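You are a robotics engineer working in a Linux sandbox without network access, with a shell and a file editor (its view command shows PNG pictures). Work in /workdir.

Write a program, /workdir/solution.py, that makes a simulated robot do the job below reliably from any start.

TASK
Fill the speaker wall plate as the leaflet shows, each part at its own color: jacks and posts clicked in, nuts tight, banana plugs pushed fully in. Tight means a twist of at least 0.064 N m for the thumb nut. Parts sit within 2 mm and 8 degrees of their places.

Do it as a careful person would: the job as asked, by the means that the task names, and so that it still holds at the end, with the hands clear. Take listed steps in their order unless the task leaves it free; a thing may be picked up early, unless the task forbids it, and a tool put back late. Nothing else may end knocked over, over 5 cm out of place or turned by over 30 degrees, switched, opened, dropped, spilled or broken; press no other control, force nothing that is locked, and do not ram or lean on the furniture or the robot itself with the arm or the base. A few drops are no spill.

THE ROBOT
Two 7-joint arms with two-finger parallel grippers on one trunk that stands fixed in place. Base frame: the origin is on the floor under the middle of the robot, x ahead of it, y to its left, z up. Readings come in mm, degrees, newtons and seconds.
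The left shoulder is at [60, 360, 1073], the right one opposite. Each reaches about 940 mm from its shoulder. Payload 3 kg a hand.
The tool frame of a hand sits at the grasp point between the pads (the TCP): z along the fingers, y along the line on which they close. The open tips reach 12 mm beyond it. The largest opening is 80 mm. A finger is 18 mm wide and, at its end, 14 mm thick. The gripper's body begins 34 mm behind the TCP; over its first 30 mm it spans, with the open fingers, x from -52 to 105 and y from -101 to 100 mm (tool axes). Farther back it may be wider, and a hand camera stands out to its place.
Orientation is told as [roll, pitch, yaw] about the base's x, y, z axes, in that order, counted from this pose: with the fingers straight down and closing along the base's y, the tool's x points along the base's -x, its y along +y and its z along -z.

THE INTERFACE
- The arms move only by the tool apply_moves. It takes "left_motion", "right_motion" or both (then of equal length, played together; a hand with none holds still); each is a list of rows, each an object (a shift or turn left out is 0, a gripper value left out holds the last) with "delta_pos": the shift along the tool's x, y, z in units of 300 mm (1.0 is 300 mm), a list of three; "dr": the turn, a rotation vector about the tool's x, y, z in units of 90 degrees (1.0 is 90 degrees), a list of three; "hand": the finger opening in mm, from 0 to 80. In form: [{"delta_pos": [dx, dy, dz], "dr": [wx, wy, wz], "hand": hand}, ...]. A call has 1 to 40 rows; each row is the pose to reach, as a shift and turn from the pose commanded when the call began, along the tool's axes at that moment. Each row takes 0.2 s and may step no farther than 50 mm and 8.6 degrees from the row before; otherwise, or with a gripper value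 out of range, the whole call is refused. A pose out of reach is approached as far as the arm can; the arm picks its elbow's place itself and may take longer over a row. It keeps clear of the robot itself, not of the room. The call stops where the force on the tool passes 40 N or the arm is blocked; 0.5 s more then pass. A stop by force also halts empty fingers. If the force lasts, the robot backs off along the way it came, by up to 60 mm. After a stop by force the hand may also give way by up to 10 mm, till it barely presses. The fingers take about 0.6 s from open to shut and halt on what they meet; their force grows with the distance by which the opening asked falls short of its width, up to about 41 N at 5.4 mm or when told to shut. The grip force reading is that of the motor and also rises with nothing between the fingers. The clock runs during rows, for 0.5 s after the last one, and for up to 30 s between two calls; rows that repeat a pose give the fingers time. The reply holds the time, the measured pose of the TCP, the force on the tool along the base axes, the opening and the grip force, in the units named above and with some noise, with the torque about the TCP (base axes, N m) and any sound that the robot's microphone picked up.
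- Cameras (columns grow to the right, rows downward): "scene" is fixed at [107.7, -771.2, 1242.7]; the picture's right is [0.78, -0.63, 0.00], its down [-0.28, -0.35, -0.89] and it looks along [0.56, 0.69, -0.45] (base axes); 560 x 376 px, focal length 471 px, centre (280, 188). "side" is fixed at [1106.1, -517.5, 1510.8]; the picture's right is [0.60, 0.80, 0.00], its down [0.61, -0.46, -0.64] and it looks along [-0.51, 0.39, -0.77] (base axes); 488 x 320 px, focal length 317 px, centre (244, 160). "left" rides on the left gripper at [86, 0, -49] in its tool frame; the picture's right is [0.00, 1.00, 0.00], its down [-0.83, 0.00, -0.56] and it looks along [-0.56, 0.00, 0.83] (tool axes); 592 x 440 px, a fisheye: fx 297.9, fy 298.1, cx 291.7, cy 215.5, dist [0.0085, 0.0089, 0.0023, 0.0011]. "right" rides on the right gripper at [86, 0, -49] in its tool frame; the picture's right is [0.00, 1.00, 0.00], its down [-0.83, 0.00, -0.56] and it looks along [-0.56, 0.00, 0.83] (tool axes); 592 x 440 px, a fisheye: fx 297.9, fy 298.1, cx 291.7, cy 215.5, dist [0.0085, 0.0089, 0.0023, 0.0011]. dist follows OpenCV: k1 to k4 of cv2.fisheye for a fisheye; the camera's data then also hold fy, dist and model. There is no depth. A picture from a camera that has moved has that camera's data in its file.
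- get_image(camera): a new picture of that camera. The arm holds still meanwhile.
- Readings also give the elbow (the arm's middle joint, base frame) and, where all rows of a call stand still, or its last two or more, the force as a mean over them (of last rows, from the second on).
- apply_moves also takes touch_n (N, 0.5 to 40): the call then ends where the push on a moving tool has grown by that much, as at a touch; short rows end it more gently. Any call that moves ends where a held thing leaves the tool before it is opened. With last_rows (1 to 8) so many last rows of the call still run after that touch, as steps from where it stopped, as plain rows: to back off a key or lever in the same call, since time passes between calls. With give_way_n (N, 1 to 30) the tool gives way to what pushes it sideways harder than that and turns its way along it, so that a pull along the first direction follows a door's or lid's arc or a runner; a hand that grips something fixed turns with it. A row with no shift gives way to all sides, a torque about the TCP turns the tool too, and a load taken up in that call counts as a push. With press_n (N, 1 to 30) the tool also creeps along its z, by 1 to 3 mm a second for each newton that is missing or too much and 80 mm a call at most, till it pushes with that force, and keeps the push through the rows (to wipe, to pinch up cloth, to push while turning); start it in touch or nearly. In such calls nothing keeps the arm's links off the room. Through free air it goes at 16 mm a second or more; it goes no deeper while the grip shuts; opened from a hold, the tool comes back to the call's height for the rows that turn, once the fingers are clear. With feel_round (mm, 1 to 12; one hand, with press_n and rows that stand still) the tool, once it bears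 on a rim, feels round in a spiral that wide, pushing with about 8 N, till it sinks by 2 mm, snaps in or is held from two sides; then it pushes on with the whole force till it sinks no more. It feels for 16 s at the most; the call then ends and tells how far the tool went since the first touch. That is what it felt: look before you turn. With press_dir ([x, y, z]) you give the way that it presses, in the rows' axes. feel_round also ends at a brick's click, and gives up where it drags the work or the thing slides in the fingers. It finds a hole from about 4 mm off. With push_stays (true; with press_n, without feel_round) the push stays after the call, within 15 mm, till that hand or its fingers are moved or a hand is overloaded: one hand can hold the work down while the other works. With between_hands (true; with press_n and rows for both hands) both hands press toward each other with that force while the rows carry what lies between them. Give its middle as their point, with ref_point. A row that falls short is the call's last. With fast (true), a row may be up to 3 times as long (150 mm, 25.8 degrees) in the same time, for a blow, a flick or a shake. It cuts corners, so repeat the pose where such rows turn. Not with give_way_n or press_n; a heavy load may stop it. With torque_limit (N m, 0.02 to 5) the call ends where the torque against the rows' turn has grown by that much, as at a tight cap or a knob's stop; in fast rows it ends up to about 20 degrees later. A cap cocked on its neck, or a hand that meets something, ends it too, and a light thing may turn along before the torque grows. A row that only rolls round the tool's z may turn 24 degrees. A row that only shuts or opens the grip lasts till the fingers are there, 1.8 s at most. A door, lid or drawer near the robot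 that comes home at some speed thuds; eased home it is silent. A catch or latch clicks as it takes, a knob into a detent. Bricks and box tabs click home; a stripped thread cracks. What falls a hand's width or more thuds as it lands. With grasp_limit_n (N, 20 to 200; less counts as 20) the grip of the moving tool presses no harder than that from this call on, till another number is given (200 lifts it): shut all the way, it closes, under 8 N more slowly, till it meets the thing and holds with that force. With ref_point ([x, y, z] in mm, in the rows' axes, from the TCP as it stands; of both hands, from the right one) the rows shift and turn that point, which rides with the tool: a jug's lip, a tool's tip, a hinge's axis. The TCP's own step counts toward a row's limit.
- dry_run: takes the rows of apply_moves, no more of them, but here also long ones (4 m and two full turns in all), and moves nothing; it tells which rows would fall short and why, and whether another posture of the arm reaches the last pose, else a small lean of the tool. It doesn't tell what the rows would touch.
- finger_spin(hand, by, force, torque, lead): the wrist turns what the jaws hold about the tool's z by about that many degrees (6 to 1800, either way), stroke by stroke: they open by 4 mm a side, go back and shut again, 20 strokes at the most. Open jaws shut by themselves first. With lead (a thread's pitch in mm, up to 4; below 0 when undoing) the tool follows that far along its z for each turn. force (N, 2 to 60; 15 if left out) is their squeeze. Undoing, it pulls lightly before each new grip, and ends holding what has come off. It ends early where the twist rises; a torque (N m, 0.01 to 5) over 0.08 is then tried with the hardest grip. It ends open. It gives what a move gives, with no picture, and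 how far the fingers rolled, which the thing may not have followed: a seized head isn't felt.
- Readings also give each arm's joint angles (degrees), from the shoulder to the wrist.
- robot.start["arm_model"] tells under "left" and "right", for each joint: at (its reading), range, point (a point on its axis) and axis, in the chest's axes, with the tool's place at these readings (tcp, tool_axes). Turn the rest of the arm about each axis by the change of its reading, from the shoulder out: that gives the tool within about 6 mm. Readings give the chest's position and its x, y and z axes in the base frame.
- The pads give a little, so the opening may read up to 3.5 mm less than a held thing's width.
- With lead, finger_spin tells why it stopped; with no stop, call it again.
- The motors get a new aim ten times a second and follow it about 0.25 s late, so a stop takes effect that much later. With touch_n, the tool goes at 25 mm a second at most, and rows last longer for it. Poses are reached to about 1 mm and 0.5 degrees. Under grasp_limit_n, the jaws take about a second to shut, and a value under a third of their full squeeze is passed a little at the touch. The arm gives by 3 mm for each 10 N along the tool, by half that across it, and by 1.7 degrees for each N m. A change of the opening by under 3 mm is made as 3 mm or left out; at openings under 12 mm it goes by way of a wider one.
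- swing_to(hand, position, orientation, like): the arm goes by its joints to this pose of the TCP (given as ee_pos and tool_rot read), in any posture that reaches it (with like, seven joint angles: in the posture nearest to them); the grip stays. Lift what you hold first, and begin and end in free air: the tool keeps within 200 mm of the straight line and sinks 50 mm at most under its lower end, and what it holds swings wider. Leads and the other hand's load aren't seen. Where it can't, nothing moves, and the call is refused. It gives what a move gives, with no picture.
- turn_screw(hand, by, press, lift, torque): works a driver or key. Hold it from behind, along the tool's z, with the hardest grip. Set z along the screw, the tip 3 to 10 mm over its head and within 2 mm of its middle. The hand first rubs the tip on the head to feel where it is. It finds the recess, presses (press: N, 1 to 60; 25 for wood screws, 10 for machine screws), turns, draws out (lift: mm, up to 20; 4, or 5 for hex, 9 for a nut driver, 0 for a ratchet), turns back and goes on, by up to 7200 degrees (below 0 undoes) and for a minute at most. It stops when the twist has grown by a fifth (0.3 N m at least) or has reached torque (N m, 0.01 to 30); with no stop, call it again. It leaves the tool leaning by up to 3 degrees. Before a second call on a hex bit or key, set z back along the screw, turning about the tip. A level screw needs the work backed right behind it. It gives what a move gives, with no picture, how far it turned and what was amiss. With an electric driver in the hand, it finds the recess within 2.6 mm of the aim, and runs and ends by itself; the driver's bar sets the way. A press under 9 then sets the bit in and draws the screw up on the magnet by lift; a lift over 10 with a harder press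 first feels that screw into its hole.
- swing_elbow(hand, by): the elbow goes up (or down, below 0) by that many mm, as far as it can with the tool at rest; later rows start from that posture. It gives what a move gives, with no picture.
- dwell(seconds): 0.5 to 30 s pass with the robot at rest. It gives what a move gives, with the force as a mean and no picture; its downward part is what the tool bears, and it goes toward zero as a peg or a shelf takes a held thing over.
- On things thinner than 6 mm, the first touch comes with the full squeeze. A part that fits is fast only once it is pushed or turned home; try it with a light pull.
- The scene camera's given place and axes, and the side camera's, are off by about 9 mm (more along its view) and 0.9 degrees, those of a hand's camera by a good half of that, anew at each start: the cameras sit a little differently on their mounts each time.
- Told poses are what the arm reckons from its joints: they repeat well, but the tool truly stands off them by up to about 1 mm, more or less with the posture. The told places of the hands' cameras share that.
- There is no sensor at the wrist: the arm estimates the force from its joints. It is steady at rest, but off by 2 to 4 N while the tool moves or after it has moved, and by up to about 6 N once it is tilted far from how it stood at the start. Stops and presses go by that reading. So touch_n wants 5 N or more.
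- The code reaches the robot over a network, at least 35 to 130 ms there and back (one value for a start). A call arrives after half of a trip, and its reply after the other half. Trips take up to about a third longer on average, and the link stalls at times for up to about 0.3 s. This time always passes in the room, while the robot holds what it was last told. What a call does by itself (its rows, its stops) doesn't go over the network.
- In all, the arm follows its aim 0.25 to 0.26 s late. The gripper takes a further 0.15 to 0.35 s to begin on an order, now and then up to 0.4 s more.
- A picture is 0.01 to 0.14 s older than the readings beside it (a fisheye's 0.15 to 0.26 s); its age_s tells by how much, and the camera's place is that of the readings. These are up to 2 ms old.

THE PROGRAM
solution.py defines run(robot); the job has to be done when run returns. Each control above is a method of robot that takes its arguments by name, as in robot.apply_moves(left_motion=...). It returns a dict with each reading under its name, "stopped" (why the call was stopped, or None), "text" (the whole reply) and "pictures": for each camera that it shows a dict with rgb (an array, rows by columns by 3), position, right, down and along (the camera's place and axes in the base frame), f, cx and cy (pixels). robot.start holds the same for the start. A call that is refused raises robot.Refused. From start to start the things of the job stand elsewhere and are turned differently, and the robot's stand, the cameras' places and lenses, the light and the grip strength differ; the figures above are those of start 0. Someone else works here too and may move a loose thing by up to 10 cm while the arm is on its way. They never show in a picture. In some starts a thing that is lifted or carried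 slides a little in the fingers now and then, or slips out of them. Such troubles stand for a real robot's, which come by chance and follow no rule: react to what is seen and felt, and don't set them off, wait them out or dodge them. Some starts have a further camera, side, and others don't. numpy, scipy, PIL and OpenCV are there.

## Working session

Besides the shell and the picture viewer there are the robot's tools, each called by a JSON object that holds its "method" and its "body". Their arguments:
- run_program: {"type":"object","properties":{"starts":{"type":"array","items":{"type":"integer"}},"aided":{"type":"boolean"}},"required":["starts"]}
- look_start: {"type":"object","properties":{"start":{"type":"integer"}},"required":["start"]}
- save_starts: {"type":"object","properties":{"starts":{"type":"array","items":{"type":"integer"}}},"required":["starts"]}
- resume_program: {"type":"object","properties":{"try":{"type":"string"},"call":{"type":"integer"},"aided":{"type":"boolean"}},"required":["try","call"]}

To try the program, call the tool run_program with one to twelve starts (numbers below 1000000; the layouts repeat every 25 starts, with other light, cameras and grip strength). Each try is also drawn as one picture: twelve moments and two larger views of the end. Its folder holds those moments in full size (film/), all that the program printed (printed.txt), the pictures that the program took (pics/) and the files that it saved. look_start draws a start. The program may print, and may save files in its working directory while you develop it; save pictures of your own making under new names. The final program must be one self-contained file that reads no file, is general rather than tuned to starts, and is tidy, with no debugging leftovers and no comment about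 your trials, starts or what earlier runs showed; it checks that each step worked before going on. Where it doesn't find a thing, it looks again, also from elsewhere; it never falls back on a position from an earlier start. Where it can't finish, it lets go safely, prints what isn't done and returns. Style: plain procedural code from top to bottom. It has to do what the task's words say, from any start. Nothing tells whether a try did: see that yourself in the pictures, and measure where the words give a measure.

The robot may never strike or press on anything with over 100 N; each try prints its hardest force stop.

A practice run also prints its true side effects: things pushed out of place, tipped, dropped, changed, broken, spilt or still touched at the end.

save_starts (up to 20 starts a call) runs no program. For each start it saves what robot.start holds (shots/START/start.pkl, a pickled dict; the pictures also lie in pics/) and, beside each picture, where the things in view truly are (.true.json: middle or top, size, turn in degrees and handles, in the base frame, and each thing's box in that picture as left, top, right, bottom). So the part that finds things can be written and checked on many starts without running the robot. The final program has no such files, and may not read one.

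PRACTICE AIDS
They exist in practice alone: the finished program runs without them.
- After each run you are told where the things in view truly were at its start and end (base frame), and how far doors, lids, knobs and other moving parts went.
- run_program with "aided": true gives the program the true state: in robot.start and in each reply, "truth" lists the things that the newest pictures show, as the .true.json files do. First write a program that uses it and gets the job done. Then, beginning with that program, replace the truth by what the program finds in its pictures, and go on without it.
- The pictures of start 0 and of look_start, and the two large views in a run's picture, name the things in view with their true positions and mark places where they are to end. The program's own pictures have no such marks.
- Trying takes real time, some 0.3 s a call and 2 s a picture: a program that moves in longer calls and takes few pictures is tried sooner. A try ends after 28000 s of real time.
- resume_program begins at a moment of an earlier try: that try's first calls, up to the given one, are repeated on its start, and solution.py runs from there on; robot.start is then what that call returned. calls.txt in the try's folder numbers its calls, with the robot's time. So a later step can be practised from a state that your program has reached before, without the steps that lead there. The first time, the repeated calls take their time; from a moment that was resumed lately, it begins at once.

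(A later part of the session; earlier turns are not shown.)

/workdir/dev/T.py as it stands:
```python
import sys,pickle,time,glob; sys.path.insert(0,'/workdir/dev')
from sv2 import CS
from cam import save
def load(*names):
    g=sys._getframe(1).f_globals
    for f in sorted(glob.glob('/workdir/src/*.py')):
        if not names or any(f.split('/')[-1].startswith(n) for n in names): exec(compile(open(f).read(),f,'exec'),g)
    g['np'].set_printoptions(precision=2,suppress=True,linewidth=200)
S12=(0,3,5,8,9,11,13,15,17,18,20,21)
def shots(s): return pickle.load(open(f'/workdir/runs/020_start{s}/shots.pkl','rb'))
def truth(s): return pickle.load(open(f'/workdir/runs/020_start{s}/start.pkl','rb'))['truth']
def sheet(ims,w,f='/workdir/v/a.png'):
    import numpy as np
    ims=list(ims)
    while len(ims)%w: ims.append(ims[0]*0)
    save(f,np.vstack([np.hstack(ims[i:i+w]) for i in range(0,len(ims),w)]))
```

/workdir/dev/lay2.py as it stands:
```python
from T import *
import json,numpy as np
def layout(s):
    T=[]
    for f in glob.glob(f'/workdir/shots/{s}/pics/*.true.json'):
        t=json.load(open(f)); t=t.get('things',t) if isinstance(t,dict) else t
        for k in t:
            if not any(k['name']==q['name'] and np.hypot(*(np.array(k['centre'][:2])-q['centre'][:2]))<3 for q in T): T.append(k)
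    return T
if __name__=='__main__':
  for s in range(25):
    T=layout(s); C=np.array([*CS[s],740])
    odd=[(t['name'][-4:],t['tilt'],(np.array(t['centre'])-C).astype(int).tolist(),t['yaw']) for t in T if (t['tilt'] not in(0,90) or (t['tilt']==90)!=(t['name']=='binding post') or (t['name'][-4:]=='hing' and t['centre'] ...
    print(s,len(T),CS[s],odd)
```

```bash
cd /workdir && cat src/70_handle*
```

```text
# ------------------------------------------------------------------ taking parts up and laying them down

def lift(job, arm, height, opening=None):
    fly(job, arm, [(arm.aim[0] + height * Z, arm.aim[1])], opening, step=15)


def reach_for(job, arm, p, step=4.0):
    """Moves the open fingers around a part. They stop at a touch, and then go back."""
    start = arm.aim
    if shift(job, arm, p - start[0], step, touch_n=8) and norm(arm.p - p) > 1.5:
        short = norm(arm.p - p)
        fly(job, arm, [start])
        raise Setback(f"the {arm.name} hand met something {short:.0f} mm before its aim")


def close_on(job, arm, part, style, width):
    """Shuts the fingers, first gently, and checks that they hold something of this width."""
    opened = arm.opening
    grip(job, arm, 0, 20)
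    found = arm.opening
    if found < 5 or (style != "anyhow" and abs(found - width) > 3.3):
        grip(job, arm, opened)
        raise Setback(f"the fingers closed to {found:.0f} mm on a {part.kind} of {width:.0f} mm")
    if style == "anyhow":
        arm.held = relative(part, arm.p, arm.R)
    else:
        grip(job, arm, 0)
        arm.held = in_hand(part, arm.p, arm.R, part.kind == "jack" and found > (18.8 if style == "top" else 15.4))
    arm.held.style, arm.held.resting = style, EYE if style == "top" else part.R


def let_go(job, arm):
    grip(job, arm, arm.opening + 8)
    arm.held = None


def take(job, parts):
    """Picks up whichever of the parts is easiest to get at, after a close look at it."""
    option = first_in_reach(job, ranked_options(job, parts, job.arms))
    note_option(job, option)  #D
    if not option:
        job.stale = True
        raise Setback(f"there is no way to take hold of the {parts[0].kind}")
    arm, views = option.arm, []
    for height in (135, 65):
        travel(job, arm, option.p + height * Z, option.R, option.opening)
        views.append(look(job, arm))
    part = find_again(job, option.part, views)
    option = first_in_reach(job, ranked_options(job, [part], [arm]))
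    note_option(job, option)  #D
    if not option:
        raise Setback(f"the {arm.name} hand finds no hold on the {part.kind}")
    travel(job, arm, option.p + 30 * Z, option.R, option.opening)
    job.failures.append(option)
    reach_for(job, arm, option.p)
    close_on(job, arm, part, option.style, option.width)
    job.failures.pop()
    arm.held.then = option.then
    job.loose = [each for each in job.loose if each is not part]
    lift(job, arm, 45)
    check_hold(job, arm)


def sight_held(job, holder, view):
    """Corrects the held part's pose in the fingers by a view of it."""
    check_hold(job, holder)
    sideways = 0.4 if view.arm is holder else 0.8
    part = carried(holder.held, holder.p, holder.R)
    fits = [settle(placed(part, part.p + slide * holder.R[:, 2], part.R), [view], (1, sideways, 0.6, 0.2, 1.3, 0.2),
                   (6, 4, 3, 2, 1.5), frame=holder.R) for slide in (0, 2.5, 5)]
    seen = max(fits, key=lambda fit: fit.match - 0.025 * norm(fit.p - part.p))
    note(job, "fits", [(round(fit.match, 2), np.round((fit.p - part.p) @ holder.R, 1)) for fit in fits])  #D
    note_held(job, holder, view, seen)  #D
    holder.held = relative(seen, holder.p, holder.R)


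def hand_over(job, giver):
    """Shows the held part's top to the other hand, which takes it from there."""
    taker, kind = other(job, giver), KINDS[giver.held.kind]
    slant = angle_between(-Z, giver.held.R[:, 2])
    side, rise = np.sign(taker.shoulder[1]) * Y, math.radians(90 - slant / 2)
    up = side * math.cos(rise) + Z * math.sin(rise)
    place = np.array([np.clip(job.kit.p[0] - 150, 400, 520), 0, job.kit.p[2] + 125 + 0.7 * (slant - 90)])
    park(job, taker)
    travel(job, giver, place, axes_from(-up, up * [1, 1, -1]))
    part = carried(giver.held, giver.p, giver.R)
    width = 2 * max(solid.half[1] for solid in part.solids if solid.centre[2] + solid.half[2] > kind.neck)
    travel(job, taker, part.p + (kind.neck + TIP + 55) * up, axes_from(-X, -up), width + 14)
    sight_held(job, giver, look(job, taker))
    part = carried(giver.held, giver.p, giver.R)
    up = part.R[:, 2]
    p, R = part.p + (kind.neck + TIP + 0.7) * up, axes_from(-X, -up)
    fly(job, taker, [(p + 20 * up, R)])
    try:
        reach_for(job, taker, p, 3)
        close_on(job, taker, part, "top", width)
    except Setback:
        fly(job, taker, [(p + 55 * up, R)])
        raise
    taker.held.then = "fit"
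    let_go(job, giver)
    fly(job, giver, [(giver.aim[0] - 55 * giver.aim[1][:, 2], giver.aim[1])], step=20)
    park(job, giver)
    check_hold(job, taker)


def resting_places(job, held):
    """Where and how the held part can be left: its origin, its axes and the yaws to choose from."""
    if held.style == "top" and 0 not in KINDS[held.kind].tilts:
        return [(p, EYE, range(0, 360, 20)) for p in rack_places(job.kit, held.kind)
                if all(norm(part.p - p) > 25 for part in job.loose)]
    part = placed(held, np.zeros(3), held.resting)
    origin = overhang(part.solids, part.R[2]) * Z
    yaws = np.arange(-60, 61, 20) - heading(part.R[:, 2]) if abs(part.R[2, 2]) < 0.9 else range(0, 360, 20)
    return [(spot + origin, part.R, yaws) for spot in free_spots(job)[:60]]


def set_down(job, arm):
    """Leaves the held part where there is room to take it up in a better way."""
    held, things = arm.held, [job.kit, *job.bulky, *job.fitted, *job.loose]
    options = (option for p, R, yaws in resting_places(job, held) for option in placings(arm, held, p, R, yaws)[:3]
               if clearance(option.p + 2 * Z, option.R, arm.opening + 8, things, job.kit.p[2]) > 0
               and can_travel(job, arm, option.p, option.R))
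    option = next(options, None)
    if not option:
        raise Setback(f"there is no room to set the {held.kind} down")
    travel(job, arm, option.p + 25 * Z, option.R)
    check_hold(job, arm)
    if held.style == "top" and 0 not in KINDS[held.kind].tilts:
        if lower_into(job, arm, option.p + option.R @ held.p, option.R @ held.R, 19, 10) > 10:
            raise Setback(f"the {held.kind} does not go into its rack")
    else:
        shift(job, arm, -32 * Z, 2.5, touch_n=6)
    part = carried(held, arm.p, arm.R)
    part.share = part.match = 1
    let_go(job, arm)
    job.loose.append(part)
    lift(job, arm, 45)
```

```bash
cd /workdir && cat src/80_fit* src/90_run*
```

```text
# ------------------------------------------------------------------ putting parts in

LEAST_TWIST = 0.09  # N m; the task's figure with a margin for the reading's noise


def sight_kit(job, arm, view):
    """The kit's pose as this arm reckons it in its present posture."""
    screens = job.fitted + ([carried(arm.held, arm.p, arm.R)] if arm.held else [])
    marks = fit_marks(view, job.kit, (5, 3, 2, 1.5), (1.5, 1.5, 0.4, 0.05, 0.05, 0.15), screens)
    note(job, "marks %.2f" % marks.match, marks.p - job.kit.p, turn_of(marks.R @ job.kit.R.T))  #D
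    if marks.match < 0.3:
        job.lost_plate = True
        raise Setback("the plate's marks are not where they were")
    return marks


def lower_into(job, arm, seat, R, entry, inside):
    """Lowers the held part to the pose seat, R, feeling for the opening if need be. Gives how high it stays."""
    def descend():
        shift(job, arm, -(height() + 6) * Z, 1.5, touch_n=6)
        check_hold(job, arm)

    def height():
        return (arm.p + arm.R @ arm.held.p - seat)[2]

    tool = R @ arm.held.R.T
    home_in(job, arm, seat - tool @ arm.held.p + (entry + 2.5) * Z, tool)
    descend()
    note(job, "lowered %.1f" % height(), level(arm.p + arm.R @ arm.held.p - seat))  #D
    if height() > inside:
        play(job, arm, [arm.aim] * 3, press_n=6, feel_round=3, press_dir=(-Z @ arm.aim[1]).tolist())
        descend()
        note(job, "felt %.1f" % height(), level(arm.p + arm.R @ arm.held.p - seat))  #D
    return height()


def roomy(job, arm, options, opening):
    """The first of the tool's poses that leaves room around the hand and that the arm can get to."""
    things = [job.kit, *job.bulky, *job.fitted, *job.loose]
    return next((option for option in sorted(options, key=lambda option: option.cost)
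                 if clearance(option.p, option.R, opening, things, job.kit.p[2]) > 0
                 and can_travel(job, arm, option.p, option.R)), None)


def put_in(job, arm):
    """Puts the held part into one of its holes, pushes it home if the hold allows, and lets go."""
    name, kind = arm.held.kind, KINDS[arm.held.kind]
    options = [Record(goal=goal, p=option.p + kind.rest * Z, R=option.R, yaw=option.yaw,
                      cost=option.cost + job.doubt * job.chance.random())
               for goal in open_goals(job, arm.held) for option in seatings(job, arm, arm.held, seat_of(job.kit, goal))]
    option = roomy(job, arm, options, arm.opening + 4)
    if not option:
        arm.held.then = "move"
        raise Setback(f"the {name} cannot be put in as it is held")
    goal = job.working = option.goal
    travel(job, arm, option.p + (kind.entry + 18) * Z, option.R)
    view = look(job, arm)
    sight_held(job, arm, view)
    kit = sight_kit(job, arm, view)
    R = turn((option.yaw + heading(kit.R[:, 0])) * Z)
    height = lower_into(job, arm, seat_of(kit, goal), R, kind.entry, kind.inside)
    if height > kind.inside:
        raise Setback(f"the {name} stays {height:.0f} mm above its place")
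    if name == "post":
        click(job, arm, name, kind.rest + 1, 22)
    let_go(job, arm)
    goal.part = part_at(goal.kind, goal.colour, seat_of(job.kit, goal), job.kit.R)
    job.fitted.append(goal.part)
    lift(job, arm, 28)


def click(job, arm, name, way, force):
    """Pushes down, harder if need be, till a snap is heard."""
    for more in (0, 5):
        heard = len(job.sounds)
        push(job, arm, way, force + more)
        if job.sounds[heard:][-1:] == ["snap"]:
            return
    raise Setback(f"the {name} did not click")


def check_posts(job):
    if job.sounds[-1:] == ["pop"]:
        raise Setback("a post was heard to come loose")


# ------------------------------------------------------------------ making parts fast

def hover_over(job, goal, height, opening):
    """Takes a hand upright over a hole. Gives the arm, and the tool point at this height over the seat."""
    p = seat_of(job.kit, goal) + height * Z
    for arm in sorted(job.arms, key=lambda arm: arm.parked + strain(arm, p, oriented(heading(p - arm.shoulder))) / 3):
        poses = [oriented(heading(job.kit.R[:, 0]) + yaw) for yaw in range(0, 360, 15)]
        options = [Record(p=p, R=R, cost=strain(arm, p, R) + 0.02 * turn_between(R, arm.R)) for R in poses]
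        option = roomy(job, arm, [option for option in options if option.cost < math.inf], opening)
        if option:
            travel(job, arm, p + 25 * Z, option.R, opening)
            return arm, seat_of(sight_kit(job, arm, look(job, arm)), goal) + height * Z
    raise Setback(f"neither hand gets to the {goal.kind}")


def feel_top(job, goal):
    """Touches the part's top with shut finger tips. Gives the arm, its aim at the seated top, and the excess."""
    kind = KINDS[goal.kind]
    arm, p = hover_over(job, goal, overhang(goal.part.solids, -Z) + TIP + kind.rest + 1.5, 0)
    p = p - (kind.rest + 1.5) * Z
    home_in(job, arm, p + (kind.rest + 10) * Z, arm.aim[1])
    shift(job, arm, -(kind.rest + 15) * Z, 1.5, touch_n=5)
    excess = arm.p[2] - p[2]
    note(job, "top of", goal.kind, "%.1f" % excess)  #D
    if not -2.5 < excess < kind.rest + 2.5:
        job.fitted = [part for part in job.fitted if part is not goal.part]
        goal.part, job.stale = None, True
        raise Setback(f"the top of the {goal.kind} is {excess:.0f} mm from where it belongs")
    return arm, p, excess


def rolling(p, R, angle, step):
    """Poses that turn the tool about its own axis; angles above 0 tighten."""
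    count = math.ceil(abs(angle) / step + 1e-6)
    return [(p, R @ turn(angle * i / count * Z)) for i in range(count + 1)]


def rub_down(job, arm, p, height):
    """Spins the nut on with shut finger tips that rest lightly on it. Gives the height that they end at.

    Rubbing it bears far less on the post than a grip that is a little off its axis would.
    """
    above, on = p + (height + 4) * Z, p + (height - 1.8) * Z
    back = rolling(above, arm.aim[1], twist_of(arm, *arm.aim) - 120, 23)
    forth = rolling(on, back[-1][1], 240, 23)
    play(job, arm, back[:1] + back + forth[:1] + forth + forth[-1:], 0)
    note(job, "rubbed %.1f" % (arm.p[2] - p[2]), level(arm.p - p))  #D
    return arm.p[2] - p[2]


def twist_nut(job, arm, p):
    """Gives the nut a short turn between the finger tips.

    Gives the twist with which it resisted, and the tool point that centres the fingers on it better.
    """
    def torque():
        call(job, "dwell", seconds=1.0)
        return arm.torque[2]

    R = oriented(heading(p - arm.shoulder) + 8)
    home_in(job, arm, p, R)
    free = arm.force
    grip(job, arm, 0, 20)
    relief = np.clip((arm.force - free) @ R[:, 1] / 6, -0.7, 0.7) * R[:, 1]
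    play(job, arm, rolling(arm.aim[0] + relief, arm.aim[1], 16, 3))
    turning = torque()
    grip(job, arm, 25)
    twist = turning - torque()
    note(job, "twist %.2f" % twist, level(arm.p - p), relief)  #D
    check_posts(job)
    return twist, p + relief


def tighten(job, goal):
    """Runs the nut down its thread, and twists it till it resists hard enough."""
    arm, p, excess = feel_top(job, goal)
    for _ in range(3):
        heights = [excess]
        while not goal.run_down:
            heights.append(rub_down(job, arm, p, heights[-1]))
            stalled = heights[-2] - heights[-1] < 0.35
            goal.run_down = len(heights) > 10 or (stalled and len(heights) > 2 and (
                len(heights) > 5 or heights[-3] - heights[-1] < 0.6))
            check_posts(job)
        excess = heights[-1]
        lift(job, arm, 6)
        play(job, arm, rolling(*arm.aim, twist_of(arm, *arm.aim) - 8, 23), 25)
        hold = p + (excess - 4.2) * Z
        for _ in range(4):
            twist, hold = twist_nut(job, arm, hold)
            if twist > LEAST_TWIST:
                lift(job, arm, 25)
                return
        lift(job, arm, 12)
        goal.run_down = False
    raise Setback("the nut does not come tight")


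def fasten(job, goal):
    """Finishes what a part needs once it is in its hole."""
    if goal.kind == "nut":
        tighten(job, goal)
    elif goal.kind != "post":
        arm, p, excess = feel_top(job, goal)
        if goal.kind == "plug" and excess > 1:
            push(job, arm, excess, 12)
        if goal.kind == "jack" and excess > 2:
            click(job, arm, goal.kind, excess, 24)
            note(job, "clicked at %.1f" % (arm.p[2] - p[2]))  #D
        lift(job, arm, 20)
    check_posts(job)
    job.goals = [each for each in job.goals if each is not goal]


def click_again(job):
    """Takes the post that came loose by its collar, or by its nut under a plug, raises it and pushes it home anew."""
    post = Record(kind="post", hole=job.working.hole)
    stack = [part for part in job.fitted if norm(level(part.p - seat_of(job.kit, post))) < 5]
    job.fitted = [part for part in job.fitted if all(part is not each for each in stack)]
    try:
        arm, p = hover_over(job, post, TIP + (16 if any(part.kind == "plug" for part in stack) else 2.8), 26)
    finally:
        job.fitted += stack
    reach_for(job, arm, p)
    grip(job, arm, 0, 20)
    grip(job, arm, 0)
    try:
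        lift(job, arm, 6)
        shift(job, arm, -10 * Z, 1.5, touch_n=6)
        click(job, arm, "post", 3, 22)
    finally:
        grip(job, arm, 26)
    lift(job, arm, 60)


# ------------------------------------------------------------------ the job

PATIENCE = 36  # how many steps one part may take


def new_job(robot):
    arms = [Record(name=name, held=None, parked=False, correction=np.zeros(6), light=np.array([1.0, 1, 1, 0, 0, 0]),
                   shoulder=np.add(robot.start["chest position"], robot.start["arm_model"][name]["point"][0]))
            for name in ("left", "right")]
    job = Record(robot=robot, arms=arms, sounds=[], kit=None, table=None, lost_plate=True, stale=True, surveys=0,
                 edges=None, bulky=[], loose=[], fitted=[], goals=None, working=None, failures=[], doubt=0,
                 chance=np.random.default_rng(0))
    job.calls, job.reply = 0, robot.start  #D
    take_readings(job, robot.start)
    for arm in arms:
        arm.aim = arm.p, arm.R
    return job


def get_bearings(job):
    """Finds the plate, reads off what goes where, and looks for the parts."""
    find_plate(job)
    views = measure_plate(job)
    job.lost_plate = False
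    if job.goals is None:
        jacks, poles = read_colours(views, job.kit)
        places = {"jack": zip(jacks, JACK_HOLES), "bushing": zip([WHITE] * 4, POST_HOLES)}
        job.goals = [Record(kind=kind, colour=colour, hole=hole, part=None, run_down=False)
                     for kind in KINDS for colour, hole in places.get(kind, zip(poles, POST_HOLES))]
        note(job, "colours", jacks, poles)  #D
    survey(job, views)


def next_step(job):
    """Does the one thing that is due now."""
    holder = next((arm for arm in job.arms if arm.held), None)
    popped = job.sounds[-1:] == ["pop"]
    if holder:
        check_hold(job, holder)
        then = "move" if popped or job.lost_plate else holder.held.then
        return {"fit": put_in, "hand over": hand_over, "move": set_down}[then](job, holder)
    if job.lost_plate:
        return get_bearings(job)
    if popped:
        return click_again(job)
    for goal in job.goals:
        if goal.part:
            return fasten(job, goal)
    parts = [part for part in job.loose if part.kind == job.goals[0].kind and open_goals(job, part)]
    if parts and not job.stale:
        return take(job, parts)
    survey(job)
    if not any(part.kind == job.goals[0].kind and open_goals(job, part) for part in job.loose):
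        raise Setback(f"no {NAMES[job.goals[0].colour]} {job.goals[0].kind} is to be seen")


def clear_hands(job):
    for arm in job.arms:
        for step in ([set_down] if arm.held else []) + [park]:
            try:
                step(job, arm)
            except (Setback, job.robot.Refused) as setback:
                print(setback)


def run(robot):
    job = new_job(robot)
    job = restored(job)  #D
    steps = setbacks = 0
    while job.goals != [] and steps < PATIENCE:
        steps, left = steps + 1, len(job.goals or ())
        note_step(job)  #D
        try:
            next_step(job)
        except (Setback, robot.Refused) as setback:
            print(setback)
            note(job, "SETBACK", setback)  #D
            setbacks += 1
            for arm in job.arms:
                if arm.held and setbacks % 3 == 0:
                    arm.held.then = "move"
        if len(job.goals or ()) < left:
            steps = setbacks = 0
        job.doubt = 3 * setbacks + max(0, steps - 7)
    if job.kit:
        clear_hands(job)
    if job.goals is None:
        print("Not done: the plate could not be measured.")
    for goal in job.goals or ():
        print(f"Not done: the {NAMES[goal.colour]} {goal.kind} at {goal.hole}.")
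    note_end(job)  #D
```

```bash
cd /workdir && cat src/30_plate* src/40_parts*; cat build.py; cat dev/ed.py; ls dev src
```

```text
# ------------------------------------------------------------------ finding the plate

def plate_pattern(yaw, cell):
    """The plate and its cradle as seen from straight above, in rough colours."""
    kit = body(PLATE + CRADLE + MARKS + OPENINGS, np.zeros(3), turn(yaw * Z))
    fine = level_grid(PLATE_TOP * Z, 60, 90, cell / 3)
    colours = trace(1e5 * Z, fine.reshape(-1, 3) - 1e5 * Z, kit)[1].reshape(fine.shape[:2])
    shades = np.full(TABLE + 1, 0.3, np.float32)
    shades[[WHITE, WOOD, HOLE]] = 1.0, 0.55, 0.1
    return cv2.blur(shades[colours], (3, 3))[::3, ::3]


def match_plate(view, centre, half, heights, patterns, cell):
    """The best place for the plate in one view: its score, the kit's origin and its yaw."""
    pale = cv2.GaussianBlur(view.rgb.min(2).astype(np.float32), (0, 0), 0.7)
    best = (0.0, None, None)
    for height in heights:
        grid = level_grid(level(centre) + (height + PLATE_TOP) * Z, half + 60, half + 90, cell)
        above = sample(pale, project(view, grid))
        above += 8 * (np.indices(above.shape).sum(0) % 2)  # keeps blank areas from matching
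        for yaw, pattern in patterns.items():
            scores = cv2.matchTemplate(above, pattern, cv2.TM_CCOEFF_NORMED)
            row, column = np.unravel_index(scores.argmax(), scores.shape)
            if scores[row, column] > best[0]:
                middle = grid[row + pattern.shape[0] // 2, column + pattern.shape[1] // 2]
                best = (scores[row, column], middle - PLATE_TOP * Z, yaw)
    return best


def fit_marks(view, kit, reaches=(4, 3, 2, 1.5), spread=(9, 9, 9, 3, 3, 3), screens=()):
    """The kit's pose as the printed marks on the plate give it in one view."""
    marks = body(MARKS + [box(PLATE_TOP - 0.1, PLATE_TOP, 500, 500, WHITE)], kit.p, kit.R)
    return settle(marks, [view], spread, reaches, screens)


def calibrate(sightings, table_height=None):
    """The kit's pose and each hand camera's correction that best explain all sightings of the marks.

    A sighting is a hand, its view and the marks' pose in that view.
    """
    hands = sorted({hand for hand, _, _ in sightings})
    edges = [find_edges(view, marks, 1.5) for _, view, marks in sightings]
    first = sightings[0][2]
    mount = np.array([4, 4, 7, 0.4, 0.4, 0.4])
    wobble = np.array([0.4, 0.4, 0.4, 0.06, 0.06, 0.06])

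    def unpack(x):
        corrections = dict(zip(hands, x[4:4 + 6 * len(hands)].reshape(-1, 6) * mount))
        p = first.p + x[:3] if table_height is None else level(first.p + x[:3]) + table_height * Z
        return (p, turn((heading(first.R[:, 0]) + x[3]) * Z), corrections,
                x[4 + 6 * len(hands):].reshape(-1, 6) * wobble)

    def errors(x):
        p, R, corrections, wobbles = unpack(x)
        return np.concatenate([x[4:]] + [
            1.5 * edge_errors(corrected(view, corrections[hand] + off), p, R, found)
            for (hand, view, _), found, off in zip(sightings, edges, wobbles)])

    x = least_squares(errors, np.zeros(4 + 6 * len(hands) + 6 * len(sightings)), loss="soft_l1", f_scale=2).x
    p, R, corrections, _ = unpack(x)
    return body(FIXTURES, p, R), corrections


# ------------------------------------------------------------------ finding the parts

LEAFLET_WIDTH, LEAFLET_LEAN = 405, 27
LOOK_ALIKES = {GOLD: [WOOD, LIT_WOOD], SHINE: [WOOD, LIT_WOOD, WHITE], WHITE: [WHITE], BLACK: [HOLE, INK], HOLE: [HOLE]}


def ground(kit, points):
    """The height of the kit's top surface over the table, at each point."""
    local = (points - kit.p) @ kit.R
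    height = np.zeros(points.shape[:-1])
    for solid in FIXTURES:
        over = (np.abs(local - solid.centre) < solid.half)[..., :2].all(-1)
        height = np.maximum(height, over * (solid.centre[2] + solid.half[2]))
    return height


def evidence(view, grid, scenery):
    """For each colour, how much the view speaks for it and against the scenery at the grid's points.

    Also gives how much it could speak for it at most, and how deep the scenery lies along the rays to it.
    """
    rays = grid.reshape(-1, 3) - view.eye
    depth, behind = np.full(len(rays), np.inf), np.full(len(rays), TABLE)
    for thing in scenery:
        reached, colour = trace(view.eye, rays, thing)
        behind, depth = np.where(reached < depth, colour, behind), np.minimum(depth, reached)
    depth, behind = depth.reshape(grid.shape[:2]), behind.reshape(1, *grid.shape[:2])
    tints = tints_at(view, project(view, grid))
    seen = in_sight(view, grid) & (depth > 1)
    telling = np.ones(tints.shape, np.float32) * seen
    for colour, alike in LOOK_ALIKES.items():
        telling[colour] *= np.where(np.isin(behind[0], alike), 0.3, 1)
    return (tints - np.maximum(np.take_along_axis(tints, behind, 0), 0.3 * (1 - tints))) * seen, telling, depth


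def table_map(views, grid, screens):
    """Where some view shows bare table at the grid's points, how white the rest is, and what is seen at all."""
    bare, white, count = 0, 0, 0
    for view in views:
        seen = in_sight(view, grid, screens) & (unit(view.eye - grid)[..., 2] > 0.4)
        tints = tints_at(view, project(view, grid)) * seen
        bare = np.maximum(bare, cv2.blur(tints[TABLE], (2, 2)))
        white, count = white + tints[WHITE], count + seen
    return bare > 0.6, white / np.maximum(count, 1), count > 0


def largest(mask):
    labels, count = ndimage.label(mask)
    return labels == 1 + np.bincount(labels.ravel(), minlength=2)[1:].argmax()


def find_leaflet(grid, bare, white, kit):
    """The leaflet as a slab that leans back from its foot, the long straight front of a white area."""
    sheet = ~bare & (white > 0.5) & ((grid - kit.p) @ kit.R[:, 0] > 75)
    fronts = grid[1:][sheet[1:] & ndimage.binary_dilation(bare, iterations=1)[:-1] & ~sheet[:-1]]
    best = fronts[:0]
    for yaw in np.arange(-25, 25.1, 1.0) if len(fronts) else []:
        depth = fronts @ turn(yaw * Z) @ kit.R[:, 0]
        near = np.abs(depth - depth[:, None]) < 3.5
        row = fronts[near[near.sum(1).argmax()]]
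        best = row if len(row) > len(best) else best
    if len(best) < 30:
        return []
    along = np.linalg.svd(best - best.mean(0))[2][0]
    along *= np.sign(along @ kit.R[:, 1])
    ends = np.sort((best - best.mean(0)) @ along)[[1, -2]]
    half = max(np.ptp(ends), 2 * LEAFLET_WIDTH - np.ptp(ends)) / 2 + 8
    R = axes_from(cross(along, Z), Z) @ turn(LEAFLET_LEAN * Y)
    return [body([box(-10, 285, 60, half, WHITE, 58)], best.mean(0) + along * ends.mean(), R)]


def surroundings(views, kit):
    """The table's extent in the kit's frame, and everything bulky that stands on it."""
    cell = 4
    grid = level_grid(kit.p + kit.R @ [60, -40, 0], 380, 520, cell, kit.R)
    bare, white, _ = table_map(views, grid, [kit])
    bulky = find_leaflet(grid, bare, white, kit)
    bare, _, seen = table_map(views, grid, [kit, *bulky])
    top = (grid[largest(ndimage.binary_opening(bare, iterations=2))] - kit.p) @ kit.R
    low, high = np.percentile(top[:, :2], [0.1, 99.9], axis=0)
    local = ((grid - kit.p) @ kit.R)[..., :2]
    taken = seen & ~bare & ((local > low + cell) & (local < high - cell)).all(-1)
    labels, count = ndimage.label(ndimage.binary_opening(taken, np.ones((8, 8))))
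    for label in range(1, count + 1):
        patch = ndimage.binary_dilation(labels == label, iterations=3, mask=taken)
        (x, y), sides, yaw = cv2.minAreaRect(local[patch].astype(np.float32))
        height = 45 if max(sides) < 120 else 110
        bulky.append(body([box(0, height, sides[0] / 2 + cell, sides[1] / 2 + cell)],
                          kit.p + kit.R @ [x, y, 0], kit.R @ turn(yaw * Z)))
    return (low, high), bulky


def likely_places(views, kit, scenery, region, colours):
    """Places in the region (a level grid) where the views agree on a spot of one of the colours."""
    grid = region + (ground(kit, region)[..., None] + 10) * Z
    total, count = 0, 0.1
    for view in views:
        maps, telling, _ = evidence(view, grid, scenery)
        weight = np.minimum((250 * unit(view.eye - grid)[..., 2] / norm(grid - view.eye, axis=2)) ** 4, 2)
        total, count = total + maps * weight, count + telling[OTHER] * weight
    cell = norm(region[0, 0] - region[0, 1])
    for colour in colours:
        mean = np.maximum(total[colour] / count, 0)
        wide = ndimage.gaussian_filter(mean, 16 / cell)
        spots = ndimage.gaussian_filter(mean, 3.5 / cell) - wide
        peaks = (spots == ndimage.maximum_filter(spots, int(24 / cell))) & (spots > 0.16) & (spots > 1.3 * wide)
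        for row, column in sorted(np.argwhere(peaks), key=lambda at: -spots[tuple(at)])[:30]:
            yield colour, grid[row, column]


def resting_poses(kind, colour, place, kit):
    """The ways in which a part can rest with its middle at this place."""
    poses = []
    for tilt in KINDS[kind].tilts:
        yaws = range(0, 360, 15) if tilt % 180 else range(0, 90, 15) if kind == "jack" else [0]
        for yaw in yaws:
            part = part_at(kind, colour, place, turn(yaw * Z) @ turn(tilt * Y))
            height = kit.p[2] + ground(kit, place) + overhang(part.solids, part.R[2])
            poses.append(placed(part, level(2 * place - middle_of(part)) + height * Z, part.R))
    return poses


def rack_places(kit, kind):
    return [kit.p + kit.R @ [*slot, KINDS[kind].in_rack] for slot in SLOTS.get(kind, [])]


def is_racked(kit, part):
    return part.R[2, 2] > 0.9 and any(norm(part.p - p) < 5 for p in rack_places(kit, part.kind))


def correlate(image, mask):
    """The image's sum under the mask, for each place that the mask can have on it."""
    shifts = np.subtract(image.shape, mask.shape) + 1
    return np.lib.stride_tricks.sliding_window_view(image, shifts)[mask].sum(0)


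def weigh(guesses, views, kit, scenery, reach):
    """The guesses, each shifted sideways by up to reach to where the views support it best; the best first.

    A guess's support is the area that speaks for it, its share how much of each main colour is there.
    """
    cell = 1.5
    margin = round(reach / cell)
    middle = np.mean([middle_of(guess) for guess in guesses], 0)
    middle[2] = max(middle[2], kit.p[2] + ground(kit, middle) + 8)
    grid = level_grid(middle, 33 + margin * cell, 33 + margin * cell, cell)
    inner = np.s_[margin:len(grid) - margin, margin:len(grid) - margin]
    sights = [evidence(view, grid, scenery) for view in views]
    weighed = []
    for guess in guesses:
        found, area, spill = {}, {}, 0
        for view, (maps, telling, behind) in zip(views, sights):
            depth, colours = (a.reshape(grid[inner].shape[:2]) for a in
                              trace(view.eye, grid[inner].reshape(-1, 3) - view.eye, guess))
            slant = unit(view.eye - guess.p)[2] * cell ** 2
            for colour in {solid.colour for solid in guess.solids}:
                mask = (colours == colour) & (depth < behind[inner])
                found[colour] = found.get(colour, 0) + slant * correlate(maps[colour], mask)
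                area[colour] = area.get(colour, 0) + slant * telling[colour][inner][mask].sum()
            halo = cv2.dilate(np.uint8(colours > 0), np.ones((7, 7))) > (colours > 0)
            spill = spill + slant * correlate(np.maximum(maps[guess.colour], 0), halo)
        support = sum(found.values()) - 0.5 * spill
        at = np.unravel_index(support.argmax(), support.shape)
        whole = sum(area.values()) + 1e-6
        shifted = placed(guess, guess.p + cell * np.array([at[0] - margin, at[1] - margin, 0]), guess.R)
        shifted.support = support[at] / len(views)
        shifted.share = min([support[at] / whole] + [0.25 + found[c][at] / area[c] for c in area if area[c] > 0.2 * whole])
        weighed.append(shifted)
    return sorted(weighed, key=lambda guess: -guess.support)


def closest_views(views, place, scenery, count=3):
    seeing = [view for view in views if in_sight(view, place + 6 * np.array([X, -X, Y, -Y]), scenery).all()]
    return sorted(seeing, key=lambda view: norm(view.eye - place) / unit(view.eye - place)[2])[:count]


def refine(part, views, kit, scenery):
    """The part with its pose fitted to its edges. Unless it leans on the kit, it rests as it was guessed to."""
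    if is_racked(kit, part):
        return settle(part, views, (2, 2, 0.4, 1, 1, 3), screens=scenery)
    sway = 2 if part.kind == "jack" and abs(part.R[2, 2]) < 0.9 else 0.4
    part = settle(part, views, (3, 3, 0.2, sway, sway, 8), screens=scenery)
    if distance_to(kit, part.skin @ part.R.T + part.p).min() < -1:
        part = settle(part, views, (2, 2, 1, 6, 6, 4), screens=scenery)
    return part


def decide(guesses, views, kit, scenery):
    """Of the best guesses that differ in their axes, the one that colours and edges together bear out."""
    rivals = []
    for guess in guesses:
        if guess.support > 0.7 * guesses[0].support and len(rivals) < 5 and all(
                angle_between(guess.R[:, 2], rival.R[:, 2]) > 50 for rival in rivals):
            rivals.append(guess)
    rivals = weigh([refine(rival, views, kit, scenery) for rival in rivals], views, kit, scenery, 0)

    def merit(part):
        unsteady = part.R[2, 2] < -0.9 or (part.kind in ("bushing", "nut") and part.R[2, 2] < 0.9)
        return part.match + part.support / rivals[0].support - 0.08 * unsteady

    decide.rivals = [(merit(r), r) for r in rivals]  #D
    return max(rivals, key=merit)


def detect(views, kit, scenery, low, high, wanted):
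    """The loose parts that the views show between two corners, given in the kit's frame.

    wanted holds the pairs of kind and colour to look for.
    """
    def inside(place):
        local = ((place - kit.p) @ kit.R)[:2]
        return ((local > low) & (local < high)).all()

    region = level_grid(kit.p + kit.R @ [*(low + high) / 2, 0], *(high - low) / 2 + 8, 2.5, kit.R)
    colours = {colour for _, colour in wanted} | ({SHINE} if any(kind == "nut" for kind, _ in wanted) else set())
    options = [([part_at(kind, colour, p, kit.R)], 1.5) for kind, colour in wanted
               for p in rack_places(kit, kind) if inside(p)]
    options += [(resting_poses(kind, colour, place, kit), 9)
                for spot, place in likely_places(views, kit, scenery, region, colours) if inside(place)
                for kind, colour in wanted if colour == spot or (kind, spot) == ("nut", SHINE)]
    candidates = []
    for poses, reach in options:
        near = closest_views(views, middle_of(poses[0]) + 6 * Z, scenery)
        if near:
            candidates.append((weigh(poses, near, kit, scenery, reach), near))
    parts = []
    for guesses, near in sorted(candidates, key=lambda pair: -pair[0][0].support * max(pair[0][0].share, 0)):
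        best = guesses[0]
        if best.share > (0.2 if is_racked(kit, best) else 0.3) and inside(middle_of(best)) and all(
                distance_to(part, middle_of(best)[None])[0] > 4 for part in parts):
            parts.append(decide(guesses, near, kit, scenery))
            parts[-1].rivals = decide.rivals  #D
    detect.guesses = [(g[0], near) for g, near in candidates]  #D
    return parts
"""build.py [final | dev [state.pkl] [stop-expression]]"""
import sys,glob,re,zlib,base64
mode=sys.argv[1] if len(sys.argv)>1 else 'dev'
text=''.join(open(f).read() for f in sorted(glob.glob('/workdir/src/*.py')))
if mode=='final':
    text=''.join(l for l in text.splitlines(True) if not l.rstrip().endswith('#D'))
else:
    text+=open('/workdir/dev/debug.py').read()
    for a in sys.argv[2:]:
        if a.endswith('.pkl'): text+='\nSTATE=%r\n'%base64.b64encode(zlib.compress(open(a,'rb').read())).decode()
        elif a.endswith('.py'): text+='\n'+open(a).read()
        elif a.isdigit(): text+='\nLIMIT=%s\nUNTIL=%d\n'%(a,__import__('time').time()+int(a)+200)
        else: text+='\nSTOP=%r\n'%a
compile(text,'solution.py','exec')
open('/workdir/solution.py','w').write(text)
print(mode,len(text.splitlines()),'lines')
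import glob
def sub(m,a,b,all=False):
    f=glob.glob(f'/workdir/src/{m}*.py')[0] if m.isdigit() else m
    s=open(f).read(); assert a in s,(f,a); assert all or s.count(a)==1,(f,a,s.count(a)); open(f,'w').write(s.replace(a,b))
dev:
T.py
V.py
a.log
b.log
ba.py
ba2.py
ba8.pkl
base0.py
base1.py
cal.pkl
cam.py
debug.py
det.pkl
deta.bak
deta.pkl
detb.pkl
detx.pkl
e1.py
e10.py
e11.py
e12.py
e13.py
e14.py
e15.py
e16.py
e17.py
e18.py
e19.py
e2.py
e20.py
e21.py
e22.py
e23.py
e24.py
e25.py
e26.py
e27.py
e28.py
e29.py
e3.py
e4.py
e5.py
e6.py
e7.py
e8.py
e9.py
ed.py
edgefit.py
f1.py
far.py
fitfix.py
fitk.py
fitk2.py
fitparts.py
fs.py
g1.py
g2.log
g2.pkl
g2.py
g3.py
h1.py
h2.py
h3.py
h4.py
h5.py
hand.py
kdata.pkl
lay.py
lay2.py
lg
lg.sh
p1.py
p2.py
px.pkl
r1.py
sv.py
sv2.py
sv3.py
t1.py
t10.py
t11.py
t12.py
t13.py
t14.py
t15.py
t16.py
t17.py
t18.py
t19.log
t19.py
t2.py
t20.py
t3.py
t4.py
t5.py
t6.py
t7.py
t8.py
t9.py
tr.py
u1.py
u2.py
vs.py
x_dry.py
x_mini.py
x_nut.py

src:
10_base.py
15_hand.py
20_sight.py
30_plate.py
40_parts.py
50_arms.py
55_survey.py
60_plan.py
70_handle.py
80_fit.py
90_run.py
```

```bash
cd /workdir && cat dev/notes.py 2>/dev/null | head -120; cat dev/t18.py dev/t19.py dev/g3.py; ls runs | tail -20
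```

```text
from T import *
from lay2 import layout
load()
import os
det={}
for f in 'ab': det.update(pickle.load(open(f'det{f}.pkl','rb')))
det[22]=(0,0,pickle.load(open('/workdir/runs/034_start22/s0052.pkl','rb')).bulky,pickle.load(open('/workdir/runs/034_start22/s0052.pkl','rb')).loose)
def mkjob(s):
    C=np.array([*CS[s],740.]); kit=body(FIXTURES,C,EYE)
    arms=[Record(name=n,shoulder=np.array([60,y,1073.])) for n,y in(('left',360),('right',-360))]
    goals=[Record(kind='jack',colour=c,hole=h) for c,h in zip((PURPLE,BLUE,GREEN),JACK_HOLES)]+[Record(kind=k,colour=WHITE if k=='bushing' else RED if h[0]>0 else BLACK,hole=h) for k in list(KINDS)[1:] for h in POST_HOLES]
    job=Record(kit=kit,arms=arms,goals=goals,fitted=[],loose=[],doubt=0,failures=[],chance=np.random.default_rng(0),edges=(np.array([-232,-600]),np.array([400,364])))
    job.bulky=[body([box(-10,285,60,214,WHITE,58)],C+[165,0,0],turn(27*Y)),body([box(0,150,150,56)],C+[10,-502,0],EYE)]
    if s in det:
        job.bulky=det[s][2]; job.loose=[part_at('jack',p.colour,p.p,p.R) for p in det[s][3] if p.kind=='jack']
    for t in layout(s):
        k={'binding post':'post','thumb nut':'nut','insulating bushing':'bushing','banana plug':'plug'}[t['name']]
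        R=turn((t['yaw']+YAW)*Z)@turn(t['tilt']*Y); c=np.array(t['centre'],float)
        p=part_at(k,WHITE if k=='bushing' else RED,c-R[:,2]*{'post':.5,'nut':8.6,'bushing':.8,'plug':6.5}[k],R)
        if t['tilt']==90: p.p[2]=748.5
        job.loose.append(p)
    return job
YAW=180
if __name__=='__main__':
  for s in (0,8,13):
    for t in layout(s):
        if t['tilt']==90:
            p=min(det[s][3],key=lambda p:norm(p.p-t['centre'])); print(t['yaw'],round(heading(p.R[:,2])),end=' | ')
from t18 import *
import t18
from collections import Counter
t18.can_travel=lambda *a:True
cnt=Counter()
for s in map(int,sys.argv[1].split(',')) if len(sys.argv)>1 else range(25):
    job=mkjob(s); t0=time.time(); o=[]
    for a in job.arms: a.R=DOWN
    for p in job.loose: p.share=p.match=1
    for k in KINDS:
      while any(p.kind==k for p in job.loose):
        parts=[p for p in job.loose if p.kind==k]
        pl=next(ranked_options(job,parts,job.arms),None)
        if pl is None:
            o+=[f'{k}{(middle_of(p)-job.kit.p).astype(int)[:2]}@{heading(p.R[:,2]):.0f} NONE' for p in parts]; job.loose=[p for p in job.loose if p.kind!=k]; continue
        part=pl.part; c=(middle_of(part)-job.kit.p).astype(int); job.loose=[p for p in job.loose if p is not part]
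        room=clearance(pl.p,pl.R,pl.opening,[job.kit]+job.loose,740)
        cnt[part.kind,pl.then]+=1
        sk=math.degrees(math.asin(min(1,abs(pl.R[:,1]@part.R[:,2]))))
        if (pl.then=='move' and (15<sk<75 or pl.cost>45)) or pl.room<0 or (pl.then=='fit' and pl.cost>10): o.append(f"{part.kind}{c[0]},{c[1]} {pl.arm.name[0]} {pl.then[:4]}/{pl.style[:3]} sk{sk:.0f} lean{angle_between(-Z,pl.R[:,2]):.0f} tw{twist_of(pl.arm,pl.p,pl.R):.0f} room{room:.1f}/{pl.room:.0f} o{pl.opening:.0f}/{pl.width:.0f}")
    print(s,'%.0fs'%(time.time()-t0),' | '.join(o),flush=True)
print(cnt)
from t18 import *
for s,at in((15,(95,42)),(9,(21,239)),(9,(21,286))):
    job=mkjob(s)
    for a in job.arms: a.R=DOWN
    job.loose=[p for p in job.loose if p.kind=='post']
    for p in job.loose: p.share=p.match=1
    part=min(job.loose,key=lambda p:norm((middle_of(p)-job.kit.p)[:2]-at))
    if s==9: job.loose=[p for p in job.loose if abs((middle_of(p)-job.kit.p)[0]-21)<5 and (middle_of(p)-job.kit.p)[1]>220]
    else: print([(np.round(b.p-job.kit.p),b.solids[0].half) for b in job.bulky])
    out=[]
    for o in options_for(job,part,job.arms,rough_holds):
        c=between_pads(part,o.p,o.R)
        if not c: continue
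        k=clearance(c[0],o.R,c[2]+4,[job.kit],740)
        if k<-6: continue
        l=clearance(c[0],o.R,c[2]+4,[p for p in job.loose if p is not part],740)
        b=min(clearance(c[0]+h*Z,o.R,c[2]+4,job.bulky,0) for h in(0,50,140))
        out.append((min(k,l,b+14),k,l,b,o.arm.name,np.round(o.R[:,2],2),round(math.degrees(math.asin(abs(o.R[:,1]@part.R[:,2])))),round(c[1]),round(c[2])))
    print(s,at,len(out))
    for r in sorted(out,key=lambda r:-r[0])[:4]: print('  ',np.round(r[:4],1),*r[4:])
034_start18
034_start20
034_start21
034_start22
034_start3
034_start5
034_start6
034_start8
035_start22
036_start13
036_start17
036_start18
037_start0
037_start13
037_start17
037_start18
037_start21
037_start22
037_start4
037_start5
```

```bash
cd /workdir && cat dev/debug.py; cat dev/lg; cat dev/T.py; cat dev/V.py; cat dev/tr.py; cat dev/x_mini.py; cat dev/lay2.py
```

```text
import time as _time, pickle as _pickle, base64 as _b64, traceback as _tb
np.set_printoptions(precision=2, suppress=True, linewidth=220)
_LOG = []
_T0 = _time.time()
_VIEWS = []
STATE = None
STOP = None
LIMIT = 3000


def note(job, *words):
    if not _LOG:
        _LOG.append(open("log.txt", "w"))
        print("began", _T0, file=_LOG[0])
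    print(job.calls, "t%.0f/%.0f" % (job.reply.get("clock", 0), _time.time() - _T0), *words, file=_LOG[0], flush=True)


def note_move(job, arm, piece, opening, limits):
    r = job.reply
    extra = [l[:170] for l in r["text"].split("\n") if not l.startswith(("clock", "left_", "right_", "chest", "left joints", "right joints"))]
    note(job, "  mv", arm.name[0], len(piece), np.round(arm.p, 1), "e", np.round(arm.p - piece[-1][0], 1), "%.1f" % norm(turn_of(arm.R @ piece[-1][1].T)),
         "F", r[arm.name + "_contact_force"], "o", arm.opening, {k: v for k, v in limits.items() if k != "press_dir"} or "", extra or "")


def _flat(thing):
    return {k: v for k, v in vars(thing).items() if k not in ("skin", "solids", "rivals")}


def note_view(job, arm, picture, view):
    truth = _LAST.get("truth")
    job.truth = truth
    _pickle.dump(dict(picture=picture, arm=arm.name, correction=arm.correction, light=arm.light, truth=truth, kit=(job.kit.p, job.kit.R) if job.kit else None,
                      arms=[dict(name=a.name, p=a.p, R=a.R, opening=a.opening, parked=a.parked, held=_flat(a.held) if a.held else None) for a in job.arms],
                      fitted=[_flat(p) for p in job.fitted], loose=[_flat(p) for p in job.loose], bulky=job.bulky,
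                      joints=job.reply[arm.name + "_joint angles"]), open("v%04d.pkl" % job.calls, "wb"))


_LAST = {}
_CENTRE = {"post": 0.5, "nut": 8.6, "bushing": 0.95, "plug": 6.5, "jack": 0}


def _vs_truth(job, part):
    c = part.p + part.R[:, 2] * _CENTRE[part.kind]
    near = [t for t in (getattr(job, "truth", None) or []) if part.kind in t["name"] and norm(c - t["centre"]) < 30]
    if not near:
        return ""
    t = min(near, key=lambda t: norm(c - t["centre"]))
    return "| true off %s tilt %s yaw %s" % (np.round(np.array(t["centre"]) - c, 1), t["tilt"], wrap(t["yaw"] + 180))


def note_parts(job, tag, parts):
    for p in parts:
        note(job, tag, NAMES[p.colour], p.kind, np.round((p.p - job.kit.p) @ job.kit.R, 1), "tilt %.0f head %.0f" % (angle_between(Z, p.R[:, 2]), heading(p.R[:, 2] if abs(p.R[2, 2]) < .9 else p.R[:, 0])),
             "share %.2f match %.2f" % (p.share, p.match), _vs_truth(job, p) if tag != "survey" else "")


def note_option(job, o):
    if o:
        note(job, "option", o.arm.name, NAMES[o.part.colour], o.part.kind, o.style, o.then, np.round(o.p), "lean %.0f twist %.0f open %.0f/%.0f cost %.1f room %.0f" % (
            angle_between(-Z, o.R[:, 2]), twist_of(o.arm, o.p, o.R), o.opening, o.width, o.cost, o.room))


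def note_held(job, holder, view, seen):
    new = relative(seen, holder.p, holder.R)
    note(job, "held", seen.kind, "match %.2f" % seen.match, "shift", new.p - holder.held.p, "turn", turn_of(new.R @ holder.held.R.T), "tilt %.0f" % angle_between(Z, seen.R[:, 2]), _vs_truth(job, seen))


def note_step(job):
    robot, job.robot = job.robot, None
    reply, job.reply = job.reply, {k: v for k, v in job.reply.items() if k != "pictures"}
    for p in job.loose + job.fitted + [a.held for a in job.arms if a.held]:
        vars(p).pop("rivals", None)
    _pickle.dump(job, open("s%04d.pkl" % job.calls, "wb"))
    job.robot = robot
    note(job, "STEP goals", len(job.goals or ()), "held", [a.held and (a.held.kind, a.held.then) for a in job.arms])
    if STOP and eval(STOP):
        raise SystemExit("stopped for debugging")


def note_end(job):
    note(job, "END", job.goals and len(job.goals))


class _Spy:
    def __init__(self, robot):
        self._robot = robot

    def __getattr__(self, name):
        thing = getattr(self._robot, name)
        if name in ("apply_moves", "get_image", "dry_run", "dwell") and (_time.time() - _T0 > LIMIT or _time.time() > UNTIL):
            raise SystemExit("stopped by the real-time guard")
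        if name != "get_image":
            return thing

        def spy(**arguments):
            reply = thing(**arguments)
            truth = reply.get("truth")
            _LAST["truth"] = truth.get("things", truth) if isinstance(truth, dict) else truth
            return reply
        return spy


def restored(job):
    robot = job.robot
    if STATE:
        job = _pickle.loads(__import__("zlib").decompress(_b64.b64decode(STATE)))
    job.robot = _Spy(robot)
    return job


_run = run


def run(robot):
    try:
        if STATE:
            globals()["new_job"] = lambda robot: Record(robot=robot)
        _run(robot)
    except SystemExit as e:
        print(e)
    except Exception:
        print(_tb.format_exc()[-1500:])
#!/bin/bash
# lg RUN FROM TO
awk -v a=$2 -v b=$3 '$1+0>=a && $1+0<=b' /workdir/runs/$1/log.txt | sed -e "s/the force on the tool changed[^']*//; s/the commanded pose[^']*//; s/'grasp_limit_n': /G/; s/'touch_n': /T/; s/  */ /g; s/stopped in row \([0-9]*\) ([a-z]* hand): /stop\1 /" | cut -c1-${4:-170}
import sys,pickle,time,glob; sys.path.insert(0,'/workdir/dev')
from sv2 import CS
from cam import save
def load(*names):
    g=sys._getframe(1).f_globals
    for f in sorted(glob.glob('/workdir/src/*.py')):
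        if not names or any(f.split('/')[-1].startswith(n) for n in names): exec(compile(open(f).read(),f,'exec'),g)
    g['np'].set_printoptions(precision=2,suppress=True,linewidth=200)
S12=(0,3,5,8,9,11,13,15,17,18,20,21)
def shots(s): return pickle.load(open(f'/workdir/runs/020_start{s}/shots.pkl','rb'))
def truth(s): return pickle.load(open(f'/workdir/runs/020_start{s}/start.pkl','rb'))['truth']
def sheet(ims,w,f='/workdir/v/a.png'):
    import numpy as np
    ims=list(ims)
    while len(ims)%w: ims.append(ims[0]*0)
    save(f,np.vstack([np.hstack(ims[i:i+w]) for i in range(0,len(ims),w)]))
from T import *
load()
def note(*a): pass
def unflat(d): 
    p=part_at(d['kind'],d['colour'],d['p'],d['R']); vars(p).update({k:v for k,v in d.items()}); return p
def getview(f):
    d=pickle.load(open(f,'rb')); v=tint(view_of(d['picture'],d['correction']),d['light'])
    arms=[Record(**a) for a in d['arms']]
    for a in arms: a.held=unflat(a.held) if a.held else None
    v.arm=next(a for a in arms if a.name==d['arm']); v.arms=arms; v.arm.light=d['light']
    v.screens=[hand_body(a) for a in arms if a is v.arm or not a.parked]; v.d=d
    v.fitted=[unflat(p) for p in d['fitted']]; v.loose=[unflat(p) for p in d['loose']]
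    v.kit=body(FIXTURES,*d['kit']) if d['kit'] else None
    return v
def show(v,things,c=None,half=60,k=4,found=True,cols=((255,255,0),(0,255,255),(255,0,255))):
    c=project(v,things[0].p if c is None else c); o=np.round(c-half).astype(int)
    im=cv2.warpAffine(v.rgb,np.array([[k,0,-k*o[0]+(k-1)/2],[0,k,-k*o[1]+(k-1)/2]],float),(2*half*k,2*half*k),flags=cv2.INTER_CUBIC)
    for t,col in zip(things,cols):
        loc,_=outline(t,v.eye,0.8); P=loc@t.R.T+t.p; s=in_sight(v,P,[t])
        for u in (project(v,P[s])-o)*k+(k-1)/2: cv2.circle(im,tuple(int(round(x)) for x in u),1,col,-1)
    return im
import pickle,sys,glob,numpy as np
run,a,b,x,y=sys.argv[1],int(sys.argv[2]),int(sys.argv[3]),float(sys.argv[4]),float(sys.argv[5])
for f in sorted(glob.glob(f'/workdir/runs/{run}/v*.pkl')):
    n=int(f[-8:-4])
    if a<=n<=b:
        t=pickle.load(open(f,'rb'))['truth'] or []
        print(n,' '.join(f"{q['name'][:4]}({q['centre'][0]:.0f},{q['centre'][1]:.0f},{q['centre'][2]:.0f}|{q['yaw']:.0f},{q['tilt']})" for q in sorted(t,key=lambda q:q['centre'][2]) if np.hypot(q['centre'][0]-x,q['centre'][1]-y)<(float(sys.argv[6]) if len(sys.argv)>6 else 8)))
_gb = get_bearings
def get_bearings(job):
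    first = job.goals is None
    _gb(job)
    if first:
        hole = POST_HOLES[int(job.kit.p[0] / 50 + job.kit.p[1] / -50) % 4]
        job.goals = [g for g in job.goals if g.kind != "jack" and g.hole == hole]
from T import *
import json,numpy as np
def layout(s):
    T=[]
    for f in glob.glob(f'/workdir/shots/{s}/pics/*.true.json'):
        t=json.load(open(f)); t=t.get('things',t) if isinstance(t,dict) else t
        for k in t:
            if not any(k['name']==q['name'] and np.hypot(*(np.array(k['centre'][:2])-q['centre'][:2]))<3 for q in T): T.append(k)
    return T
if __name__=='__main__':
  for s in range(25):
    T=layout(s); C=np.array([*CS[s],740])
    odd=[(t['name'][-4:],t['tilt'],(np.array(t['centre'])-C).astype(int).tolist(),t['yaw']) for t in T if (t['tilt'] not in(0,90) or (t['tilt']==90)!=(t['name']=='binding post') or (t['name'][-4:]=='hing' and t['centre'][2]!=747) or (t['name'][-4:]==' nut' and t['centre'][2]!=748))]
    print(s,len(T),CS[s],odd)
```

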